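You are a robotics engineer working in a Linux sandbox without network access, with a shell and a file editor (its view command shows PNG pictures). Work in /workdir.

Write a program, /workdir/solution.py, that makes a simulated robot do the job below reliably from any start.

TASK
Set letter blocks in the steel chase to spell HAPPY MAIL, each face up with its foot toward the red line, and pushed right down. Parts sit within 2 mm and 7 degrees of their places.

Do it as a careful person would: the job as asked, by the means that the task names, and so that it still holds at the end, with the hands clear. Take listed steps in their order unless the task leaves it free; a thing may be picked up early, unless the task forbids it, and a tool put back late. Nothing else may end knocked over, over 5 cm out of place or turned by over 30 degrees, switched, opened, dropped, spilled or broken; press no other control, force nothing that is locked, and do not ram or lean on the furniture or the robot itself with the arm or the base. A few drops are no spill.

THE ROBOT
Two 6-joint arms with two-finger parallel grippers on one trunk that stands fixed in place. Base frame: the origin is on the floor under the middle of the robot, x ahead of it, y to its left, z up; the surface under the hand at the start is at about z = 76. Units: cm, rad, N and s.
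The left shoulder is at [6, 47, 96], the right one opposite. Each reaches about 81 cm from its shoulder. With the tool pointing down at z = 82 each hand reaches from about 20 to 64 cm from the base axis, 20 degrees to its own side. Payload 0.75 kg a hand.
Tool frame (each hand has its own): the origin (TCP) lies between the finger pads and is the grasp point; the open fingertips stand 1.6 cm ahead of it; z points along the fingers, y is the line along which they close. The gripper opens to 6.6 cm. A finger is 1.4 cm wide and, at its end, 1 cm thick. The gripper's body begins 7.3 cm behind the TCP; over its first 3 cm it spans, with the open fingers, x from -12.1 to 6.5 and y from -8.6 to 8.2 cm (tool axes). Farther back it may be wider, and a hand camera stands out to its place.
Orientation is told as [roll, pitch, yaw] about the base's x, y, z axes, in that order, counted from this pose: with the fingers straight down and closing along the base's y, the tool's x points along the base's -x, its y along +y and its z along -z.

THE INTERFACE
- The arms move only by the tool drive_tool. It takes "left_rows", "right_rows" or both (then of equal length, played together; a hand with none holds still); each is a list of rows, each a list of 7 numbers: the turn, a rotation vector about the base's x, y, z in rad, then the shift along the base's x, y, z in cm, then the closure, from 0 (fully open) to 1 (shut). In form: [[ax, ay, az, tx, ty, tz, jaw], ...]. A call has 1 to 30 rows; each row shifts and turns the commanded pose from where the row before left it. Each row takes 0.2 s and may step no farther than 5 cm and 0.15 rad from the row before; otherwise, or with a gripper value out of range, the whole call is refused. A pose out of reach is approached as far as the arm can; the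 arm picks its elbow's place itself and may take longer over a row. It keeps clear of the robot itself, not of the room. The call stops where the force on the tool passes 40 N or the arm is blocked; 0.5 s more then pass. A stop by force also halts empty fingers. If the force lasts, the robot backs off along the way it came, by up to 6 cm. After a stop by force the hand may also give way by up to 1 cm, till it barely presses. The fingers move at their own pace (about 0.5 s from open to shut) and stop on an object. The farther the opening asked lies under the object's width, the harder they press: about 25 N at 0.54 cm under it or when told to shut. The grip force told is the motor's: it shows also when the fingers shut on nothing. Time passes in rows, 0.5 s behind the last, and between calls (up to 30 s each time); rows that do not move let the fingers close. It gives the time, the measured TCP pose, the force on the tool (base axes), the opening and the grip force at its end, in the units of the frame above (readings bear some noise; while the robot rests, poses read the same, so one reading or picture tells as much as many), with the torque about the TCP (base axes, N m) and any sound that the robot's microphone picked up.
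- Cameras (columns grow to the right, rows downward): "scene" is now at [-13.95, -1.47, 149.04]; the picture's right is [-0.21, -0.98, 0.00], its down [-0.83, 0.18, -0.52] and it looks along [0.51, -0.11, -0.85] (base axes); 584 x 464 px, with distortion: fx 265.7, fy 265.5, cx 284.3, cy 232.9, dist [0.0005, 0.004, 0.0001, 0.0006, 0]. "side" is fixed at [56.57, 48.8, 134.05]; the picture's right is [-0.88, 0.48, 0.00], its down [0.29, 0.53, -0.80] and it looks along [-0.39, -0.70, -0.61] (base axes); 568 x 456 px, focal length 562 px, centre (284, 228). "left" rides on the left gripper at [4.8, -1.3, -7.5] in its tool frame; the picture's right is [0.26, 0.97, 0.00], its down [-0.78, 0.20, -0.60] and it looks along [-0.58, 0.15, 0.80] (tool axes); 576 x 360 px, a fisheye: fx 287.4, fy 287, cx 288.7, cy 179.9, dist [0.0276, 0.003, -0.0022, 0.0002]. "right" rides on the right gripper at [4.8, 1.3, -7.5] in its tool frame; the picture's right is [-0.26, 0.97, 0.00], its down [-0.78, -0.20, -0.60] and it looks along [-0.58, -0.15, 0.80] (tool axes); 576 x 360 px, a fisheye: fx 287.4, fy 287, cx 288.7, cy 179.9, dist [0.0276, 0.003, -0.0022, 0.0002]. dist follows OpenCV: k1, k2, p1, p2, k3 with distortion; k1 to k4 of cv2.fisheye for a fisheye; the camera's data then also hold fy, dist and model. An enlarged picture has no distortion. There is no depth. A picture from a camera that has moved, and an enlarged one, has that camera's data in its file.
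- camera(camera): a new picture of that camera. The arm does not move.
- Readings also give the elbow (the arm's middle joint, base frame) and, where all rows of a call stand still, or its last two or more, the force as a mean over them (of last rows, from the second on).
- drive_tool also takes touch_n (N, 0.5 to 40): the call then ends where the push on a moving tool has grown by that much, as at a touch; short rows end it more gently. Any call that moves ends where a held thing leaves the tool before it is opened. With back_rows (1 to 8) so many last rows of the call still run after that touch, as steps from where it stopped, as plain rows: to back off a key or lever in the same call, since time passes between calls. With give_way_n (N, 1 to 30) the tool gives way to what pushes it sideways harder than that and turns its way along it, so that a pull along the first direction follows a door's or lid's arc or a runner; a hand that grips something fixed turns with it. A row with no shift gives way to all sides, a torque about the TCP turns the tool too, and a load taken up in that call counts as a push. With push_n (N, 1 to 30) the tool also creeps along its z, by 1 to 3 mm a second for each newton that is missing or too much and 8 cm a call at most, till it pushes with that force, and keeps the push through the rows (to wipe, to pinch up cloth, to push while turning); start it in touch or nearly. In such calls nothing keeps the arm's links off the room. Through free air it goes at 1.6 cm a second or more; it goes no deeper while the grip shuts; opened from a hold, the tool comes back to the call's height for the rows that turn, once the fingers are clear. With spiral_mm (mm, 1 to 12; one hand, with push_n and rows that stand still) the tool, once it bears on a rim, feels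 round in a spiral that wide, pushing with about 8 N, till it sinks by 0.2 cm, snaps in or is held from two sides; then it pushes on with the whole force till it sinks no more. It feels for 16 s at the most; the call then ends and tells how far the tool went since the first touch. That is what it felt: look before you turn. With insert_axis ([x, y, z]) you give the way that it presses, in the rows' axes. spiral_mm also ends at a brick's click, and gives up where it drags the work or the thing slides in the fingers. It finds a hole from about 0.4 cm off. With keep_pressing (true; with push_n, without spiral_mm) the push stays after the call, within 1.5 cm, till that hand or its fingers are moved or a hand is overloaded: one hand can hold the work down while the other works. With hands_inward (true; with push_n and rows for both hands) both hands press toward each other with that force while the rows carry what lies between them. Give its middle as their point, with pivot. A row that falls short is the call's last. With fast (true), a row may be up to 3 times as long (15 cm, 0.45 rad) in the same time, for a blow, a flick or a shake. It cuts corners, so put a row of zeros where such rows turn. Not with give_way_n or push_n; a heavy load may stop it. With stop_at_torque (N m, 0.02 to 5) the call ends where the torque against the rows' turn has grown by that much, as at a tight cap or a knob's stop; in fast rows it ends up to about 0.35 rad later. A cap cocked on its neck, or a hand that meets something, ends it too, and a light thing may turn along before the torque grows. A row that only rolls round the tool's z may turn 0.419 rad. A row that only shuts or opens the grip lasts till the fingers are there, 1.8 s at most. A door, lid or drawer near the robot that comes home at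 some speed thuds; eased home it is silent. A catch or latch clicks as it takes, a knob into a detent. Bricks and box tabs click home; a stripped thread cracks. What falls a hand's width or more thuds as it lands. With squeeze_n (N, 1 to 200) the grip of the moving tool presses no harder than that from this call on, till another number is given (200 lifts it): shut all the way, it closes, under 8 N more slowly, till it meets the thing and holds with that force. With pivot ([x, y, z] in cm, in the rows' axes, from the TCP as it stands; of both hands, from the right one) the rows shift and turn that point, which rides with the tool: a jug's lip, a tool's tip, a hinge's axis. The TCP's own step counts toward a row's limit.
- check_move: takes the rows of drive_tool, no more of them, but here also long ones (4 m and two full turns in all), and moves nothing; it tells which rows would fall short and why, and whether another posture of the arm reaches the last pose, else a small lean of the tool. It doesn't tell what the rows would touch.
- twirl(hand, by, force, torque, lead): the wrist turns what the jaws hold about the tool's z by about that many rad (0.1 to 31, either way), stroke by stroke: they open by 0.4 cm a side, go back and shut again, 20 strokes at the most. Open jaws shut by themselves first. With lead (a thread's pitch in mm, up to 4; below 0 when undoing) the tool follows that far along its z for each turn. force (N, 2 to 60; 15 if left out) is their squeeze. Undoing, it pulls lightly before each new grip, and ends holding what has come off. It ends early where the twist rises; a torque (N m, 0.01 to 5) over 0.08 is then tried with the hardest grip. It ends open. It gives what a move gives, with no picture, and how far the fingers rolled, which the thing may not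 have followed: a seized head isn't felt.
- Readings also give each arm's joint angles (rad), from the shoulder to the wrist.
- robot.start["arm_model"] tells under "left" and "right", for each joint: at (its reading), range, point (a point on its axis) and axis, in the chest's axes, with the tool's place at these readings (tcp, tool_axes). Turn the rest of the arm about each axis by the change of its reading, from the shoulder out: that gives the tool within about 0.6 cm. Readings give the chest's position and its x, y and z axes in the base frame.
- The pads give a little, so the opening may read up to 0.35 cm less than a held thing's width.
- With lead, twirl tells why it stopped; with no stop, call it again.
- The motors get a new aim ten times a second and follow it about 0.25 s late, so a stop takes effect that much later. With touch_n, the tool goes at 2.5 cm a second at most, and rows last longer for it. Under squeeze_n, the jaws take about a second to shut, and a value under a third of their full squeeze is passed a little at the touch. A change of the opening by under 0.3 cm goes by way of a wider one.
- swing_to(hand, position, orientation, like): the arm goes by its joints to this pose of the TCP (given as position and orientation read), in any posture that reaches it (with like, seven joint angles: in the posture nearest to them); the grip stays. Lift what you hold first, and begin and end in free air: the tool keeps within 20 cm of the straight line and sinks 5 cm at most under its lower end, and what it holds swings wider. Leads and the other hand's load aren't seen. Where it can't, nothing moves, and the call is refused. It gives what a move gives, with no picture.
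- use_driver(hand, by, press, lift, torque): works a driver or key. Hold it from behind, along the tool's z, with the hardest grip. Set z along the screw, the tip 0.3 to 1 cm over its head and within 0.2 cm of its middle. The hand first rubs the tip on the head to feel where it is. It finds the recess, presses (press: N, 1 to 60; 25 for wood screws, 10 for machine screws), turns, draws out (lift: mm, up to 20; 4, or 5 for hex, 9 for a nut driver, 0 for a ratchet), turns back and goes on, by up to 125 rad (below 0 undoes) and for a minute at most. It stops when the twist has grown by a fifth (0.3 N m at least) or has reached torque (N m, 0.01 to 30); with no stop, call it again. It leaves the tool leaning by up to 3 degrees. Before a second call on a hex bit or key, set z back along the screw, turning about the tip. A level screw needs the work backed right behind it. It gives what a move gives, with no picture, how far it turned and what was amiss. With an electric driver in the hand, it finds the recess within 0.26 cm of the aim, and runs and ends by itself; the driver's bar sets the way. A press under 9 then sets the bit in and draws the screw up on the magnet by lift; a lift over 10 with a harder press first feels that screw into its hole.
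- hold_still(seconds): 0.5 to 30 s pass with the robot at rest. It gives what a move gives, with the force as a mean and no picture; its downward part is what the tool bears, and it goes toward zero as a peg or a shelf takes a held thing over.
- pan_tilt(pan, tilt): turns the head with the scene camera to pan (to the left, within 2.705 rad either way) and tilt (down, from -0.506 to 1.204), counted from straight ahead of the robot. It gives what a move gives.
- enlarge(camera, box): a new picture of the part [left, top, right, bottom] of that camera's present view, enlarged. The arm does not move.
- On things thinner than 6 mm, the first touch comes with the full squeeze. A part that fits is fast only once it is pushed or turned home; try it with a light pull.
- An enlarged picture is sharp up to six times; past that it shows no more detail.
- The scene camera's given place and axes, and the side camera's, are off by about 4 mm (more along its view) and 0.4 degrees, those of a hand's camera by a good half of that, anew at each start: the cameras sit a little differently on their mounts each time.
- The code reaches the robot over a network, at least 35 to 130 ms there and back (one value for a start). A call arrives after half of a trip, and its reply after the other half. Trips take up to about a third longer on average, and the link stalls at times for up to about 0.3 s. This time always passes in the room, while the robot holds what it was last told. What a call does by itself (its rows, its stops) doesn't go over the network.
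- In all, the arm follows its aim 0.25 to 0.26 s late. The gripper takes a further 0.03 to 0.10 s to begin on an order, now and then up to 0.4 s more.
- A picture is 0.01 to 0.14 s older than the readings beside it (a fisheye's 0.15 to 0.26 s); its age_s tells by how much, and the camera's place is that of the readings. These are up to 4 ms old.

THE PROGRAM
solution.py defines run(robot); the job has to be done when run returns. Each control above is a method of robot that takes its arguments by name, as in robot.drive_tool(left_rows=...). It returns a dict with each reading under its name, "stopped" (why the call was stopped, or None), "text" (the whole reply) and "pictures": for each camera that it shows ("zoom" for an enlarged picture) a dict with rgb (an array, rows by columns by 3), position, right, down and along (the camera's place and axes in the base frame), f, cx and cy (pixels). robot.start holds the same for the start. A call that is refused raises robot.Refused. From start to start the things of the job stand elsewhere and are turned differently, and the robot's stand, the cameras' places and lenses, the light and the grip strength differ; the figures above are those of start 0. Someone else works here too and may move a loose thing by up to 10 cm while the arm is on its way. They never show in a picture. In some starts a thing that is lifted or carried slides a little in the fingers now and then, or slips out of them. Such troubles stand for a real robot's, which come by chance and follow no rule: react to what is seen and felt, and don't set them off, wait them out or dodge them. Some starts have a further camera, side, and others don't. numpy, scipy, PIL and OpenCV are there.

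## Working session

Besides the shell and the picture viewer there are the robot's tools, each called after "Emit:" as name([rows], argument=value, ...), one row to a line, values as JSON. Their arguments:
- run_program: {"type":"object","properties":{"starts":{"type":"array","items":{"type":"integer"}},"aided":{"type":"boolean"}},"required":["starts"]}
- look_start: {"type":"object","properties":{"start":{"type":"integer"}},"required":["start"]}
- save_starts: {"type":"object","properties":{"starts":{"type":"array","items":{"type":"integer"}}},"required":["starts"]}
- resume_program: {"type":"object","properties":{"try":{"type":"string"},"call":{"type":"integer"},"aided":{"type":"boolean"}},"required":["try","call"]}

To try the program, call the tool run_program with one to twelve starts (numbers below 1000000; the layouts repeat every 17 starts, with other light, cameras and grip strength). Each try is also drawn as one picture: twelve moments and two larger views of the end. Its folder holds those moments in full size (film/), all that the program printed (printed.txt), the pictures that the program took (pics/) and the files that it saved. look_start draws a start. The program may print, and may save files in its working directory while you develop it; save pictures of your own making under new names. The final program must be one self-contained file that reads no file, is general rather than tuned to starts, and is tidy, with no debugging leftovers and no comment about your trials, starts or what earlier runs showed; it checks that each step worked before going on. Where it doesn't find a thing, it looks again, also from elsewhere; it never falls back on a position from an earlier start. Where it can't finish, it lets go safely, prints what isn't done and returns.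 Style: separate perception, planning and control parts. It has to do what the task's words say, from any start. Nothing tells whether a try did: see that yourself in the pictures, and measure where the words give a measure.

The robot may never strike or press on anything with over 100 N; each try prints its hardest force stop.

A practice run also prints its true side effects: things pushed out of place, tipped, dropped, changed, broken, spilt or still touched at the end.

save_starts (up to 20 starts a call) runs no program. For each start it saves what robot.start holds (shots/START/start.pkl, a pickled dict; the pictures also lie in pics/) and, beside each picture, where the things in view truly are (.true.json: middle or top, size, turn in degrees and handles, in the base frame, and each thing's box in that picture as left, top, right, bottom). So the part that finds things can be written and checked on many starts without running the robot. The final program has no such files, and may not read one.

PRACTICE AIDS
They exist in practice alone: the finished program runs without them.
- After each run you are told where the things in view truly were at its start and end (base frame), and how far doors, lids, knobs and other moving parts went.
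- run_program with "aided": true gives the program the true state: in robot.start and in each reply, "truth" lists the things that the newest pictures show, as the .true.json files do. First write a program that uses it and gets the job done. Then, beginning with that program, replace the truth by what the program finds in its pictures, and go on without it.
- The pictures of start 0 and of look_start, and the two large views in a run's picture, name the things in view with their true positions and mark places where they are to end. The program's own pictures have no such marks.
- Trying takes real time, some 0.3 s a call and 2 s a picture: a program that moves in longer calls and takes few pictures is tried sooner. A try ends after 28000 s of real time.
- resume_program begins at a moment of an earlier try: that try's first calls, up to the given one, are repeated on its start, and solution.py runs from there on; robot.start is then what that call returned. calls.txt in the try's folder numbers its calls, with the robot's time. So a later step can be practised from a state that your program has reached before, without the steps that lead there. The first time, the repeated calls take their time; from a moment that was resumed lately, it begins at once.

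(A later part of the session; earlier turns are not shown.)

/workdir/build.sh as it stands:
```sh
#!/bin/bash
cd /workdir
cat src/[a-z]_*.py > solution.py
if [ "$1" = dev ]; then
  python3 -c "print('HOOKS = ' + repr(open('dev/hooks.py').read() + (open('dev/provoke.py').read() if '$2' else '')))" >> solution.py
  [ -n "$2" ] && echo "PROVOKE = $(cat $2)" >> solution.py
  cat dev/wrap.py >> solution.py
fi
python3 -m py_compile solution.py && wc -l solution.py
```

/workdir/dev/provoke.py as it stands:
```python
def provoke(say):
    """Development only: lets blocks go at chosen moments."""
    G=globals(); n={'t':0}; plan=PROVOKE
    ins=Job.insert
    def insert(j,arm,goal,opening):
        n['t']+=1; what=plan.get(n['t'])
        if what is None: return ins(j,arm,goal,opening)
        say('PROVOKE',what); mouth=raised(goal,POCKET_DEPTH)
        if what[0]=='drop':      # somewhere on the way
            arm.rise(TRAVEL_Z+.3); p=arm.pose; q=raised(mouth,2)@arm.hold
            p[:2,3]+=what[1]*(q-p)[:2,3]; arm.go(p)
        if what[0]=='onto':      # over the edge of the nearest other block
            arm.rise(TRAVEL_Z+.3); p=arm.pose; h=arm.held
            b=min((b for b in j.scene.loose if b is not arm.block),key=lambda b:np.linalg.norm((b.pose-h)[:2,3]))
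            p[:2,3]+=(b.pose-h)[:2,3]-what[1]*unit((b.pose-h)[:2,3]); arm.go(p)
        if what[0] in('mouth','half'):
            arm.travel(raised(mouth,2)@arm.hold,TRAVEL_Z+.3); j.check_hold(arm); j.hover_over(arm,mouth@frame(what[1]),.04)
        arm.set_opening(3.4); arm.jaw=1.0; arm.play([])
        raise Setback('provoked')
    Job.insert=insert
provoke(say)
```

```bash
cd /workdir && cat src/g_control.py src/h_job.py
```

```text
# ======================================================================
# Control: one arm
# ======================================================================

class Setback(Exception):
    """A step did not work as meant."""


class Arm:
    """Moves a hand to true poses, making up for the friction and the sag of its joints."""

    # How far a joint's aim has to lie from it while it moves back or forth; the shoulder's lag grows with the reach.
    BACK_LAG = np.array([-2.3, -3.0, -13.5, -3.5, -4.0, -3.0]) / 1000
    FORTH_LAG = np.array([2.3, -4.0, 2.0, 3.5, 4.0, 3.0]) / 1000
    BACK_LAG_PER_CM = np.array([0, -0.85, 0, 0, 0, 0]) / 1000
    LEAST_MOVE = np.array([0.4, 0.5, 0.8, 1.5, 1.5, 3.0]) / 1000
    LENS_CORNER, LENS_SIZE = np.array([170, 0]), np.array([240, 200])

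    def __init__(self, robot, side):
        self.robot, self.side = robot, side
        self.chain = Chain(robot.start, side)
        self.eye = HandEye(self.chain, robot.start, side)
        self.rest = frame((32, 45 * np.sign(self.chain.shoulder[1]), 104)) @ FINGERS_DOWN
        self.trim = np.zeros((2, 6))
        self.jaw, self.block, self.hold = 0.0, None, None
        self.note(robot.start)
        self.guess_aim()

    def note(self, reply):
        self.reading, self.opening = tool_reading(reply, self.side), reply[self.side + "_opening"]
        return reply

    @property
    def pose(self):
        return self.eye.true_pose(self.reading)

    @property
    def held(self):
        """The pose of the block in the fingers."""
        return self.pose @ inverse(self.hold)

    def guess_aim(self):
        """Estimates the commanded pose, which isn't known at the start or after a stop."""
        q = self.chain.solve(self.reading)
        self.aim, self.aim_known = self.chain.pose(q + self.lag(q, 0)), False

    def check(self, reply):
        if self.note(reply)["stopped"]:
            self.guess_aim()
            raise Setback(f"the {self.side} hand was stopped: {reply['stopped']}")

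    def swing(self, reading):
        """Goes through free air to a pose as read, which also makes the aim known."""
        angles = Rotation.from_matrix((reading @ FINGERS_DOWN)[:3, :3]).as_euler("xyz")
        self.check(self.robot.swing_to(hand=self.side, position=reading[:3, 3].tolist(), orientation=angles.tolist(),
                                       like=self.chain.as_told(self.chain.solve(reading)).tolist()))
        self.aim, self.aim_known = reading, True

    def play(self, steps):
        """Plays turn-and-shift steps of any length, and lets the arm come to rest."""
        rows = []
        for step in steps + [np.zeros(6)] * 2:
            parts = int(max(np.linalg.norm(step[:3]) / 0.145, np.linalg.norm(step[3:]) / 4.8)) + 1
            rows += [[*(np.array(step) / parts).tolist(), self.jaw]] * parts
        for first in range(0, len(rows), 30):
            self.check(self.robot.drive_tool(**{self.side + "_rows": rows[first:first + 30]}))

    def lag(self, q, ways):
        """The lead that joints need to move back (-1) or forth (1), or to stay where they are (0)."""
        back = self.BACK_LAG + self.BACK_LAG_PER_CM * self.chain.reach(q)[1] + self.trim[0]
        forth = self.FORTH_LAG + self.trim[1]
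        return (forth + back) / 2 + ways * (forth - back) / 2

    def drive(self, goal, pace=2.5, free=True):
        """Goes straight to a pose as read, about pace cm a row; in free air it learns from what it misses."""
        start, end = self.chain.solve(self.reading), self.chain.solve(goal)
        shift = goal[:3, 3] - self.reading[:3, 3]
        count = int(max(np.linalg.norm(shift) / pace, np.abs(end - start).max() / 0.11)) + 1
        path = [start]
        for share in (1 - np.cos(np.linspace(0, np.pi, count + 1)[1:])) / 2:
            reading = self.chain.pose(start + share * (end - start))
            reading[:3, 3] = self.reading[:3, 3] + share * shift
            path.append(self.chain.solve(reading))
        ways = np.sign(np.diff(path, axis=0)) * (np.ptp(path, axis=0) > self.LEAST_MOVE)
        aims = [self.aim] + [self.chain.pose(q + self.lag(q, way)) for q, way in zip(path[1:], ways)]
        self.aim = aims[-1]
        self.play([np.r_[turn_of(new @ inverse(old)), (new - old)[:3, 3]] for old, new in zip(aims, aims[1:])])
        if free and self.aim_known and np.linalg.norm((goal - self.reading)[:3, 3]) < 0.45:
            missed = np.clip(end - self.chain.solve(self.reading), -0.006, 0.006)
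            self.trim += 0.12 * missed * [ways[-1] < 0, ways[-1] > 0]

    def go(self, pose, pace=2.5, free=True):
        goal = self.eye.reading_for(pose)
        if self.chain.stretch(goal) > 0.992:
            raise Setback(f"a pose is out of the {self.side} hand's reach")
        self.drive(goal, pace, free)

    def settle(self, pose, tolerance, leeway=0.22):
        """Corrects the hand until it is over the pose to within the tolerance, and within the leeway of its height."""
        for slack in np.linspace(1, 2, 8):
            now = self.pose
            off = (pose - now)[:3, 3]
            turned = np.linalg.norm(step_to(now, pose)[3:]) > 0.012 * slack
            if np.linalg.norm(off[:2]) < tolerance * slack and abs(off[2]) < leeway and not turned:
                return
            goal = (pose if turned else now).copy()
            goal[:3, 3] = pose[:3, 3] - np.clip(off[2], -leeway / 2, leeway / 2) * Z
            self.go(goal)
        if np.linalg.norm((pose - self.pose)[:3, 3]) > 0.6:
            raise Setback(f"something is in the {self.side} hand's way")

    def lower(self, pose):
        """Sinks slowly toward a pose; gives how far above it the hand was held up."""
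        self.go(pose, pace=0.35, free=False)
        return (self.pose - pose)[2, 3]

    def touch_down(self, pose):
        """Lowers the held block until it stands; gives how far above the tool's pose that is."""
        for depth in (0.3, 0.6, 0.9):
            if self.lower(raised(pose, -depth)) > 0.3:
                break
        return (self.pose - pose)[2, 3]

    def release(self, opening):
        """Stops pressing and opens the fingers."""
        self.go(self.pose, free=False)
        self.set_opening(opening)
        self.block = None

    def rise(self, height):
        """Goes up until the tool is at least at that height, drawing in where the reach demands it."""
        if self.pose[2, 3] < height - 0.3:
            goal = raised(self.reading, height - self.pose[2, 3])
            while self.chain.stretch(goal) > 0.985:
                goal[:2, 3] += 0.2 * unit((self.chain.shoulder - goal[:3, 3])[:2])
            self.drive(goal, pace=1.2)

    def travel(self, pose, height):
        """Goes to a pose by a way on which the tool stays at least at that height."""
        self.rise(height)
        self.go(raised(pose, max(0, height - pose[2, 3])))
        if pose[2, 3] < height:
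            self.go(pose, pace=1.0)

    def park(self):
        if np.linalg.norm((self.reading - self.rest)[:3, 3]) > 3 or not self.aim_known:
            self.rise(TRAVEL_Z)
            self.rise(SWING_Z)
            try:
                self.swing(self.rest)
            except self.robot.Refused:
                self.drive(self.rest)
                self.swing(self.rest)

    def set_opening(self, opening):
        self.jaw = 1 - opening / FULL_OPENING
        self.play([])

    def holds_block(self):
        return self.jaw == 1 and 1.55 < self.opening < 2.45

    def lens_box(self, subject):
        """The part of the picture to enlarge: that round the fingertips, shifted if need be to take in a pose."""
        corner = self.LENS_CORNER
        if subject is not None:
            wide = View(self.robot.start["pictures"][self.side])
            pixel = wide.project(self.eye.in_camera(subject)[:3, 3])
            corner = np.clip(corner, pixel + 70 - self.LENS_SIZE, pixel - 70)
            corner = np.clip(corner, 0, wide.rgb.shape[1::-1] - self.LENS_SIZE)
        return [int(value) for value in (*corner, *(corner + self.LENS_SIZE))]

    def picture(self, enlarged, subject=None):
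        self.eye.follow(self.reading)
        if enlarged:
            view = View(self.robot.enlarge(camera=self.side, box=self.lens_box(subject))["pictures"]["zoom"])
        else:
            view = View(self.robot.camera(camera=self.side)["pictures"][self.side])
        view.pose = self.pose @ inverse(self.eye.mount)
        return view

    def look(self, enlarged=True, subject=None):
        """What the hand's camera sees, with the fingers marked as hiding."""
        view = self.picture(enlarged, subject)
        for body in FingersShape(max(self.opening, 2 * BLOCK_HALF * self.holds_block())).bodies():
            view.cover(carry(self.eye.mount, body))
        return view


# ======================================================================
# Control: the job
# ======================================================================

MOST_ROUNDS, MOST_IDLE_ROUNDS, MOST_TRANSFERS = 20, 6, 80
HEAD_POSES = [(0.0, 0.98), (0.0, 0.98), (0.2, 0.9), (-0.2, 1.05)]


class Job:
    def __init__(self, robot):
        self.robot = robot
        self.arms = {side: Arm(robot, side) for side in ("left", "right")}
        self.eyes = {side: arm.eye for side, arm in self.arms.items()}
        self.calibrated, self.busy_side = set(), None
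        self.scene, self.bumps, self.overviews = Scene(), [], []
        self.unchecked, self.reseated = list(POCKET_X), Counter()
        self.transfers = self.idle_rounds = 0

    @property
    def planner(self):
        return Planner(self.scene, self.eyes, self.bumps)

    def run(self):
        """Works in rounds, each from a fresh look at the table; gives whether the job is done."""
        for _ in range(MOST_ROUNDS):
            try:
                self.withdraw()
                self.survey()
                if not self.scene.empty_slots and not self.unchecked:
                    return True
                self.work()
            except (Setback, self.robot.Refused) as setback:
                print("Looking again:", setback)
            if self.idle_rounds >= MOST_IDLE_ROUNDS:
                break
        return False

    def withdraw(self):
        """Frees the hands and takes them out of the head camera's way."""
        for arm in self.arms.values():
            if arm.block is not None and not arm.holds_block():
                arm.block = None
                arm.set_opening(Grip.opening)
            if not arm.aim_known:
                arm.park()
            if arm.block is not None:
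                self.set_aside(arm)
        for arm in self.arms.values():
            arm.park()

    def give_up(self):
        """Leaves with the hands empty and clear, as far as that goes, and tells what isn't done."""
        for _ in range(3):
            try:
                self.withdraw()
                break
            except (Setback, self.robot.Refused) as setback:
                print("The hands are not clear:", setback)
        empty = self.scene.empty_slots
        for label, slots in (("Not set:", empty), ("Not checked:", [s for s in self.unchecked if s not in empty])):
            if slots:
                print(label, ", ".join(f"{TEXT[slot]} in place {slot + 1}" for slot in slots))

    def survey(self):
        """Reads the table anew, with the head turned otherwise where the last looks led to nothing."""
        pan, dip = HEAD_POSES[self.idle_rounds % len(HEAD_POSES)]
        self.idle_rounds += 1
        self.robot.pan_tilt(pan=pan, tilt=dip)
        wide = View(self.robot.camera(camera="scene")["pictures"]["scene"])
        views = [View(self.robot.enlarge(camera="scene", box=box)["pictures"]["zoom"]) for box in zoom_boxes(wide)]
        scene = read_scene(views, self.scene)
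        if scene is None:
            raise Setback("the chase was not found")
        for eye in self.eyes.values():
            eye.loosen(0.1)
        self.scene = scene
        self.overviews = list(self.planner.overviews())

    def work(self):
        while (self.scene.empty_slots or self.unchecked) and self.transfers < MOST_TRANSFERS:
            if not self.scene.empty_slots:
                self.inspect(self.unchecked[-1])
            elif (transfer := self.planner.next_transfer()) is None:
                self.search()
            elif transfer.side not in self.calibrated:
                self.take_up(transfer.side)
            elif transfer.block.letter == BLANK and not transfer.block.foot_known:
                self.find_face(transfer.block)
            elif transfer.goal is not None and not transfer.block.foot_known:
                self.find_foot(transfer.block)
            else:
                self.transfers += 1
                self.carry_out(transfer)

    # ---- Looking with the hands

    def take_up(self, side):
        """The arm, with the other one out of its way and its errors known."""
        for other, arm in self.arms.items():
            if other != side:
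                arm.park()
        if side not in self.calibrated:
            self.calibrate(self.arms[side])
            self.calibrated.add(side)
        self.busy_side = side
        return self.arms[side]

    def look_from(self, side, pose):
        """The arm, with its open hand at the pose."""
        arm = self.take_up(side)
        arm.travel(pose, TRAVEL_Z)
        arm.set_opening(FULL_OPENING)
        return arm

    def calibrate(self, arm):
        """Finds the fingers in the hand's camera, and then the hand from three looks at the chase."""
        toward = np.sign(arm.chain.shoulder[1] - self.scene.chase[1, 3])
        spot = self.scene.chase[:3, 3] + [0, 4 * toward, 0]
        spot[1] = toward * max(toward * spot[1], 0)
        poses = [frame(spot + height * Z, toward * yaw * Z) @ FINGERS_DOWN
                 for height, yaw in ((11, 0), (8, -0.6), (7, -1.2))]
        arm.set_opening(FULL_OPENING)
        view = View(self.robot.start["pictures"][arm.side])
        for pose in poses + [None]:
            if arm.eye.find_fingers(view, arm.opening):
                break
            if pose is None:
                raise Setback(f"the {arm.side} fingers were not found")
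            arm.travel(raised(pose, 4), TRAVEL_Z)
            view = arm.picture(enlarged=False)
        for pose in poses:
            arm.travel(pose, TRAVEL_Z)
            self.find_chase(arm, arm.look(enlarged=pose is poses[-1]))

    def find_chase(self, arm, view):
        """Corrects the hand's pose by the chase in this picture or, failing that, in a wide one."""
        others = [block for block in self.scene.blocks if block is not arm.block]
        if not arm.eye.sight_chase(view, self.scene.chase, others):
            held = [Block(arm.block.letter, arm.held)] if arm.block else []
            if not arm.eye.sight_chase(arm.look(enlarged=False), self.scene.chase, others + held):
                raise Setback("the chase is not where it was")

    def measure(self, arm, block):
        """Measures a loose block in a new picture, and gives that."""
        view = arm.look(subject=block.pose)
        if not arm.eye.sight_block(view, self.scene, block, STANDING_DOUBT):
            self.scene.forget(block)
            raise Setback(f"{block.letter} is not where it was")
        return view

    def disturbed(self, arm, block):
        """Whether a block, or what stands beside it, is found otherwise than was planned for."""
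        planned = block.pose
        crowded = bool(self.scene.add_neighbours(self.measure(arm, block), block))
        return crowded or (np.abs(step_to(planned, block.pose)) > [0.7, 0.7, 0.7, 0.15, 0.15, 0.25]).any()

    def find_foot(self, block):
        """Looks at a side of a block whose letter reads the same upside down."""
        for side, pose in self.planner.wall_lookouts(block, (-1, 1))[:4]:
            arm = self.look_from(side, pose)
            view = self.measure(arm, block)
            if not block.upright:
                return
            as_believed = arm.eye.faces_foot(view, block)
            if as_believed is not None:
                block.pose = block.pose @ frame(turn=np.pi * (not as_believed) * Z)
                block.foot_known = True
                return
        raise Setback(f"the foot of {block.letter} was not seen")

    def find_face(self, blank):
        """Looks at the sides of what may be a toppled block until one shows a letter; gives whether it is one."""
        sightings = []
        for _ in range(4):
            for lookout in self.planner.wall_lookouts(blank, [-1])[:1]:
                arm = self.look_from(*lookout)
                view = arm.look(subject=blank.pose)
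                sightings.append(arm.eye.sight_blank(view, blank))
                if arm.eye.read_face(view, lying(blank.pose), self.scene.stray_letters):
                    self.scene.confirm(blank)
                    return True
            blank.pose = blank.pose @ frame(turn=np.pi / 2 * Z)
        face_down = sum(sightings) >= max(1, len(sightings) - 1) and not self.scene.over_pocket(blank)
        if face_down:
            self.scene.confirm(blank)
        else:
            self.scene.forget(blank)
        return face_down

    def search(self):
        """Looks over the table from near by for blocks that the head's camera doesn't show."""
        if not self.scene.lost_letters:
            raise Setback("no block can be taken to its pocket")
        known = len(self.scene.blocks)
        while len(self.scene.blocks) == known:
            if not self.overviews:
                self.scene.phantoms.clear()
                raise Setback("not found: " + ", ".join(self.scene.lost_letters))
            view = self.look_from(*self.overviews.pop(0)).look(enlarged=False)
            self.scene.add_letters([view])
            self.scene.add_blanks([view])

    def inspect(self, slot):
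        """Looks at a set block once more, after all its neighbours are in."""
        lookouts = self.planner.seat_lookouts(slot, self.busy_side)
        if not lookouts:
            raise Setback(f"no hand gets over {TEXT[slot]}")
        arm = self.look_from(*lookouts[0])
        self.find_chase(arm, arm.look())
        self.unchecked.remove(slot)
        self.check_seat(arm, slot)

    def check_seat(self, arm, slot):
        """Counts a set block as loose again unless it is right down in its pocket."""
        block, goal = self.scene.placed[slot], self.scene.chase @ seat(slot)
        block.pose = goal
        if not arm.eye.sight_block(arm.look(), self.scene, block, SEATED_DOUBT):
            del self.scene.placed[slot]
            raise Setback(f"{block.letter} is not in its pocket")
        off, leniency = step_to(goal, block.pose), 1 + 0.2 * self.reseated[slot]
        if max(np.linalg.norm(off[:2]) / 0.3, off[2] / 0.12, np.linalg.norm(off[3:]) / 0.07) > leniency:
            print(f"{block.letter} is not right down")
            self.reseated[slot] += 1
            self.scene.unset(block)

    # ---- Moving blocks

    def carry_out(self, transfer):
        arm, block, grip = self.approach(transfer), transfer.block, transfer.grip
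        self.scene.unset(block)
        if self.disturbed(arm, block):
            return
        self.poise(arm, block, grip)
        if block.letter != BLANK and block.upright and self.disturbed(arm, block):
            return
        self.unchecked = list(POCKET_X)
        self.pick(arm, block, grip)
        if transfer.goal is None:
            self.set_aside(arm)
            if block.letter == BLANK and self.find_face(block):
                self.turn_up(block)
        elif transfer.slot is None:
            self.stand_on_margin(arm, transfer.goal, grip.opening)
        else:
            self.insert(arm, transfer.goal, grip.opening)
            self.scene.loose.remove(block)
            self.scene.placed[transfer.slot] = block
            self.check_seat(arm, transfer.slot)
        self.idle_rounds = 0

    def approach(self, transfer):
        """The arm, with its open hand over the block."""
        return self.look_from(transfer.side, raised(transfer.grip.at(transfer.block.pose), 3.2))

    @staticmethod
    def poise(arm, block, grip):
        """Narrows the fingers and brings their tips to just over the block."""
        arm.set_opening(grip.opening)
        arm.go(raised(grip.at(block.pose), 1.6), pace=0.8)

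    def pick(self, arm, block, grip):
        grasp = grip.at(block.pose)
        arm.settle(raised(grasp, 1.6), 0.1, leeway=0.35)
        if arm.lower(raised(grasp, 0.1)) < 0.45:
            arm.settle(grasp, 0.15, leeway=0.15)
        if (arm.pose - grasp)[2, 3] > 0.3:
            self.bumps.extend(fingertips(arm.pose, grip.opening))
            raise Setback(f"the fingers did not get down beside {block.letter}")
        arm.set_opening(0)
        missed = step_to(grasp, arm.pose)[:3] * [1, 0, 1]
        arm.block, arm.hold = block, grip.hold @ frame(missed)
        if not arm.holds_block():
            if block.letter == BLANK:
                self.scene.forget(block)
            raise Setback(f"{block.letter} is not between the fingers")

    def check_hold(self, arm):
        """Measures the held block and the chase in one picture."""
        view, shape = arm.look(), HeldShape(arm.block.letter, self.scene.shown_height(arm.held))
        hold = arm.eye.measure_hold(view, shape, arm.hold) if arm.holds_block() else None
        if hold is None:
            raise Setback(f"{arm.block.letter} is not in the fingers as it was")
        arm.hold = hold
        self.find_chase(arm, view)

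    def hover_over(self, arm, pose, tolerance):
        """Brings the held block from above to just over a pose."""
        if abs(lean_of(arm.hold)) > MOST_LEAN + 0.05:
            raise Setback(f"{arm.block.letter} has turned in the fingers")
        arm.go(raised(pose, 0.75) @ arm.hold, pace=0.6)
        arm.settle(raised(pose, 0.7) @ arm.hold, 0.15)
        self.check_hold(arm)
        arm.settle(raised(pose, 0.5) @ arm.hold, tolerance)

    @staticmethod
    def leave(arm, pose, opening):
        """Lets go of the held block, which stands at the pose, and lifts the fingers clear of it."""
        arm.block.pose = pose
        arm.release(opening)
        arm.go(raised(arm.pose, 2.5), pace=0.6)

    def stand_on_margin(self, arm, goal, opening):
        arm.travel(raised(goal, 2.0) @ arm.hold, TRAVEL_Z + 0.3)
        self.check_hold(arm)
        self.hover_over(arm, goal, 0.08)
        if arm.touch_down(goal @ arm.hold) > 0.5:
            raise Setback(f"something is under {arm.block.letter}")
        self.leave(arm, goal, opening)

    def insert(self, arm, goal, opening):
        """Tries the pocket's mouth lightly, and pushes the block right down once it has entered."""
        mouth, aside = raised(goal, POCKET_DEPTH), np.zeros(3)
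        arm.travel(raised(mouth, 2.0) @ arm.hold, TRAVEL_Z + 0.3)
        self.check_hold(arm)
        for _ in range(8):
            self.hover_over(arm, mouth @ frame(aside), 0.04)
            arm.lower(mouth @ frame(aside - 0.55 * Z) @ arm.hold)
            self.check_hold(arm)
            off = carry(inverse(mouth) @ arm.held, -BLOCK_HEIGHT * Z) + BLOCK_HEIGHT * Z
            if -off[2] > 0.1 + min(2 * np.abs(off[:2]).max(), 0.25) and tilt(arm.held) < 0.1:
                arm.lower(goal @ frame(off * [0.5, 0.5, 0] - 0.4 * Z) @ arm.hold)
                self.check_hold(arm)
                if (arm.held - goal)[2, 3] < 0.4 and tilt(arm.held) < 0.1:
                    return self.leave(arm, goal, opening)
            aside[:2] = np.clip(aside[:2] - 0.7 * off[:2], -0.13, 0.13)
            arm.go(raised(arm.pose, (mouth - arm.held)[2, 3] + 1.2), pace=0.6)
            self.check_hold(arm)
        raise Setback(f"{arm.block.letter} did not go into its pocket")

    def set_aside(self, arm):
        """Stands the held block on a free spot; one that the hand can't quite turn up falls the last bit."""
        arm.rise(TRAVEL_Z + 0.5)
        if arm.block.letter != BLANK:
            hold = arm.eye.measure_hold(arm.look(), LETTERS[arm.block.letter], arm.hold)
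            arm.hold = arm.hold if hold is None else hold
        goal = self.planner.clearing(arm.side, arm.block, arm.hold)
        arm.travel(raised(goal, 1.0) @ arm.hold, TRAVEL_Z + 0.5)
        arm.settle(raised(goal, 1.0) @ arm.hold, 0.15)
        arm.touch_down(goal @ arm.hold)
        self.leave(arm, standing(goal), Grip.opening)

    def turn_up(self, block):
        """Takes a toppled block from the side of its face and stands it up; one that lies face down is rolled over."""
        block.pose, block.foot_known = lying(block.pose), False
        for looked in (False, True):
            transfer = self.planner.aside(block)
            if transfer is None:
                raise Setback("no hand gets at the toppled block")
            arm = self.approach(transfer)
            if not looked and (face := arm.eye.read_face(arm.look(), block.pose, self.scene.stray_letters)):
                block.letter, block.pose, block.foot_known = face.letter, face.pose, face.foot_known
        self.poise(arm, block, transfer.grip)
        self.pick(arm, block, transfer.grip)
        self.set_aside(arm)


def run(robot):
    job = Job(robot)
    if job.run():
        print(f"{TEXT} is set.")
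    else:
        job.give_up()
```

```bash
cd /workdir && ls runs | tail -30; d=$(ls -d runs/*029*300* runs/029*/*300* 2>/dev/null | head -1); echo $d; ls $d; sed -n 1,70p $d/calls.txt | cut -c1-260
```

```text
023_start216
023_start217
023_start218
023_start219
024_start202
024_start210
024_start213
024_start214
025_start23
025_start25
025_start39
026_start39
027_start14
027_start21
027_start22
028_start14
028_start21
028_start22
029_start300
029_start301
029_start302
029_start303
029_start304
029_start305
029_start306
029_start307
029_start308
029_start309
029_start310
029_start311
runs/029_start300
calls.txt
film
film.png
pics
printed.txt
solution.py
1 1.4 s swing_to
2 3.1 s swing_to
3 4.2 s pan_tilt
4 4.3 s camera
5 4.3 s enlarge
6 4.4 s enlarge
7 4.5 s enlarge
8 9.7 s drive_tool
9 14.2 s drive_tool
10 14.2 s camera
11 17.2 s drive_tool
12 17.3 s camera
13 20.1 s drive_tool
14 20.1 s enlarge
15 22.6 s drive_tool
16 23.6 s drive_tool
17 23.6 s enlarge
18 30.5 s drive_tool
19 33.1 s drive_tool
20 34.2 s drive_tool
21 35.2 s drive_tool
22 35.2 s enlarge
23 37.5 s drive_tool
24 38.8 s drive_tool
25 38.9 s enlarge
26 40.9 s drive_tool
27 42.0 s drive_tool
28 43.2 s drive_tool
29 44.9 s drive_tool
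30 46.1 s drive_tool
31 47.8 s drive_tool
32 50.8 s drive_tool
33 52.1 s drive_tool
34 52.2 s enlarge
35 54.1 s drive_tool
36 54.1 s enlarge
37 55.7 s drive_tool
38 56.9 s drive_tool
39 58.6 s drive_tool
40 58.7 s enlarge
41 60.8 s drive_tool
42 60.8 s enlarge
43 62.3 s drive_tool
44 63.1 s drive_tool
45 64.0 s drive_tool
46 65.8 s drive_tool
47 68.7 s drive_tool
48 71.2 s swing_to
49 72.2 s pan_tilt
50 72.2 s camera
51 72.3 s enlarge
52 72.3 s enlarge
53 72.4 s enlarge
54 81.7 s drive_tool
55 82.8 s drive_tool
56 84.0 s drive_tool
57 84.0 s enlarge
58 86.6 s drive_tool
59 88.2 s drive_tool
60 88.2 s enlarge
61 91.1 s drive_tool
62 92.2 s drive_tool
63 93.4 s drive_tool
64 95.1 s drive_tool
65 96.3 s drive_tool
66 97.6 s drive_tool
67 97.7 s enlarge
68 99.6 s drive_tool
69 100.8 s drive_tool
70 100.8 s enlarge
```

```bash
cd /workdir && cat runs/029_start300/printed.txt; cat dev/hooks.py; cat dev/wrap.py; cat dev/sum.py; ./build.sh dev
```

```text
Looking again: the left hand was stopped: stopped in row 1 (left hand): the force on the tool passed its limit at 40 N (the readings are from after the stop); the commanded pose is now the measured one
HAPPY MAIL is set.
def install(say):
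    import sys
    G=globals(); G['sys']=sys; G['print']=(lambda p:lambda *a,**k:(p(*a,**k),k or say('PRINT',*a)))(print)
    def hook(cls,name,after=None,before=None):
        f=getattr(cls,name) if cls else G[name]
        def g(*a,**k):
            b=before(*a,**k) if before else None
            r=f(*a,**k)
            if after: after(r,b,*a,**k)
            return r
        if cls: setattr(cls,name,g)
        else: G[name]=g
    mm=lambda s:np.r_[s[:3]*10,np.degrees(s[3:])]
    last={}
    hook(None,'search',lambda r,b,*a,**k:last.update(match=r[1]))
    def fitted(r,b,view,shape,prior,spread,*a):
        n=[k for k,v in LETTERS.items() if np.array_equal(v.outline,getattr(shape,'outline',0))] or [type(shape).__name__[:5]]
        say('   fit',n[0],'match %.2f sup %.2f'%(last['match'],r.support),'d',mm(step_to(prior,r.pose)),'sd',mm(np.sqrt(np.diag(spread))))
        if 'FITS' in G:
            import copy; v=copy.copy(view); v.clear=view.clear.astype(np.uint8); v.rgb=last.setdefault(id(view),(view.rgb.astype(np.uint8),view))[0]; view.tag=v.tag=getattr(view,'tag',len(FITS)); last.pop(id(view)); FITS.append((v,shape,prior,r))
    hook(None,'fit',fitted)
    hook(Job,'carry_out',before=lambda j,t:say('TRANSFER',t.block.letter.replace(BLANK,'?'),t.side,t.grip,t.slot,'%.1f'%t.cost,t.block.pose[:3,3]))
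    hook(Job,'survey',lambda r,b,j:say('SURVEY chase',j.scene.chase[:3,3],'placed',{s:b.letter for s,b in j.scene.placed.items()},'loose',''.join(b.letter.replace(BLANK,'?') for b in j.scene.loose)))
    hook(Job,'calibrate',lambda r,b,j,a:say('CALIB',a.side,a.eye.errors*np.r_[[57.3]*6,1e3,1e3,[1]*6,[57.3]*3]))
    hook(HandEye,'faces_foot',lambda r,b,*a:say('  foot as believed',r))
    hook(HandEye,'measure_hold',lambda r,b,e,v,l,h:r is not None and say('  hold change',mm(step_to(inverse(h),inverse(r)))))
    hook(HandEye,'sight',lambda r,b,e,v,s,p,*a:r is not None and s is not CHASE and say('  block moved',mm(step_to(p,r))))
    def went(r,b,a,pose,*x,**k):
        n=a.pose; say('    go',a.side[0],pose[:3,3],'off mm',(n-pose)[:3,3]*10,'deg',np.degrees(turn_of(n@inverse(pose))),'' if k.get('free',True) else 'CONTACT')
    hook(Arm,'go',went)
    hook(Arm,'settle',lambda r,b,a,p,*x,**k:say('  settled',(a.pose-p)[:3,3]*10))
    def checked(r,b,j,a):
        h=inverse(j.scene.chase)@a.held; c=carry(h,-BLOCK_HEIGHT*Z); say('  HELD',a.block.letter,"foot mm",np.array([(c[0]%PITCH-PITCH/2),c[1]-POCKET_Y,c[2]])*10,'tilt %.1f'%np.degrees(tilt(h)),'depth %.2f'%-carry(a.hold,FINGERTIP)[2])
    hook(Job,'check_hold',checked)
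    hook(Job,'survey',before=lambda *a:say('survey...'))
    hook(Job,'set_aside',before=lambda j,a:say('ASIDE',a.block.letter))
    hook(Job,'inspect',before=lambda j,s:say('INSPECT',s))
    hook(Job,'check_seat',lambda r,b,j,a,s:say('  SEAT',s,a.side[0],mm(step_to(j.scene.chase@seat(s),b.pose))),lambda j,a,s:j.scene.placed[s])
    hook(HandEye,'read_face',lambda r,b,e,v,p,l:say('  FACE',r and r.letter,'at',p[:3,3],p[:3,2]))
    hook(Plan,'find_blanks',lambda r,b,p,*a:say('  BLANKS',[(x[:2,3],int(np.degrees(heading(x)))) for x in r]))
    hook(Scene,'add_neighbours',lambda r,b,*a:r and say('PRINT NEWCOMER',[(x.letter,x.pose[:3,3]) for x in r]))
    hook(Job,'disturbed',lambda r,b,j,a,k:r and say('PRINT DISTURBED',k.letter))
    hook(Job,'turn_up',before=lambda j,b:say('TURNUP',b.pose[:3,3]))
    hook(Job,'find_face',before=lambda j,b:say('EXAMINE',b.pose[:3,3]))
    hook(Job,'search',before=lambda j:say('SEARCH',j.scene.lost_letters))
    hook(Arm,'set_opening',lambda r,b,a,o:say('  opening',o,a.opening))
install(say)


# ---- development wrapper ----
_run = run
def run(robot):
    import pickle, time, traceback
    np.set_printoptions(precision=2, suppress=True, linewidth=220)
    calls = []; out = open('diag.txt', 'w')
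    def say(*a): print('[%d]' % len(calls), *a, file=out, flush=True)
    def strip(r):
        r = dict(r); r['pictures'] = {k: {a: b for a, b in p.items() if a != 'rgb'} for k, p in r.get('pictures', {}).items()}; return r
    class Proxy:
        Refused = robot.Refused; start = robot.start
        def __getattr__(self, name):
            def call(**kw):
                r = getattr(robot, name)(**kw); calls.append((name, kw, strip(r)))
                if r.get('stopped'): say('STOP', r['stopped'], r['text'][:200])
                return r
            return call
    exec(HOOKS, globals(), {'say': say})
    try: _run(Proxy())
    except Exception: traceback.print_exc(); say(traceback.format_exc())
    finally: pickle.dump((strip(robot.start), calls), open('log.pkl', 'wb'))
import re,sys
for d in sys.argv[1:]:
    L=open(d+'/diag.txt').read().split('\n'); out=[]
    for l in L:
        if 'TRANSFER' in l:
            w=l.split(); m=re.search(r'quarter=(\d), lean=np.float64\((.*?)\).*\) (\w+) ',l); out.append('%s%s>%s%s(%.0f)'%(w[0],w[2],m[3][0],w[3][0],float(m[2])*57.3))
        elif 'EXAMINE' in l: out.append(l.split()[0]+'EXAM')
        elif 'TURNUP' in l: out.append('TURNUP')
        elif 'SEARCH' in l: out.append('SEARCH')
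        elif 'PROVOKE' in l: out.append('PROVOKE')
        elif ' FACE ' in l: out.append('f:'+l.split()[2])
        elif 'ASIDE' in l: out.append('ASIDE')
        elif 'INSPECT 9' in l: out.append(l.split()[0]+'INSP')
        elif 'Traceback' in l: out.append('CRASH')
        elif 'CONTACT' in l: out[-1]+='.'
        elif 'STOP' in l: out.append('STOP'+l[:60])
        elif 'PRINT' in l: out.append('\n   !'+l.split('PRINT')[1].replace('Looking again:','').strip()+'! ')
    print(d,' '.join(out))
1887 solution.py
```

Emit:
run_program(starts=[300])

```text
start 300: the program ran to its end; ended at 1504 s after 780 calls; force stops 0; side effects: none; picture: runs/030_start300/film.png
truly, at the start (base frame, cm): letter h block middle [44.0, 0.5, 77.6], turned -96.0 degrees; letter a block middle [38.5, -10.3, 77.6], turned 173.0 degrees; letter p block middle [38.7, 6.2, 77.6], turned -3.0 degrees; letter p block middle [43.9, -10.3, 77.6], turned 98.0 degrees; letter y block middle [39.8, 1.7, 77.6], turned -73.0 degrees; letter m block middle [31.1, -22.5, 77.2], turned 127.0 degrees; letter a block middle [44.1, 16.6, 77.6], turned -82.0 degrees; letter i block middle [45.0, 11.7, 77.6], turned 84.0 degrees; letter l block middle [37.1, 15.9, 77.6], turned 122.0 degrees; letter e block middle [38.6, -4.6, 77.6], turned -78.0 degrees; letter r block middle [44.0, -5.0, 77.6], turned -101.0 degrees; letter t block middle [43.9, -15.6, 77.6], turned -81.0 degrees; steel chase middle [29.2, 1.0, 76.7], turned -90.0 degrees; type tray middle [41.3, 0.6, 76.5], turned -90.0 degrees; letter s block middle [44.0, 5.9, 77.6], turned -101.0 degrees; letter o block middle [38.7, 11.4, 77.6], turned -96.0 degrees
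truly, at the end (base frame, cm): letter h block middle [43.7, 14.3, 77.6], turned -90.0 degrees; letter a block middle [29.8, 9.6, 77.7], turned -90.0 degrees; letter p block middle [38.7, 6.1, 77.6], turned -3.0 degrees; letter p block middle [38.3, 3.8, 77.6], turned -90.0 degrees; letter y block middle [29.8, 4.6, 77.7], turned -90.0 degrees; letter m block middle [29.8, -2.6, 77.7], turned -90.0 degrees; letter a block middle [44.4, 17.0, 77.4], turned -22.0 degrees; letter i block middle [38.5, -10.8, 77.6], turned -90.0 degrees; letter l block middle [37.2, 15.9, 77.6], turned 122.0 degrees; patterned paper strip middle [59.9, -35.2, 76.1]; letter t block middle [43.9, -15.6, 77.6], turned -81.0 degrees; letter o block middle [38.7, 11.4, 77.6], turned -96.0 degrees; gift tag middle [55.0, 18.0, 76.0], turned 12.0 degrees
Looking again: H is not where it was
Looking again: A is not where it was
Looking again: P is not where it was
Looking again: Y is not where it was
Looking again: M is not where it was
Looking again: L is not where it was
Looking again: M is not where it was
Looking again: the chase is not where it was
Looking again: L is not where it was
Looking again: Y is not where it was
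Looking again: H is not where it was
Looking again: H is not where it was
Looking again: A is not where it was
Looking again: L is not where it was
Looking again: P is not where it was
Looking again: P is not where it was
Looking again: the chase is not where it was
Looking again: the chase is not where it was
Not set: H in place 1, P in place 4, A in place 8, L in place 10
Not checked: A in place 2, P in place 3, Y in place 5, M in place 7, I in place 9
```

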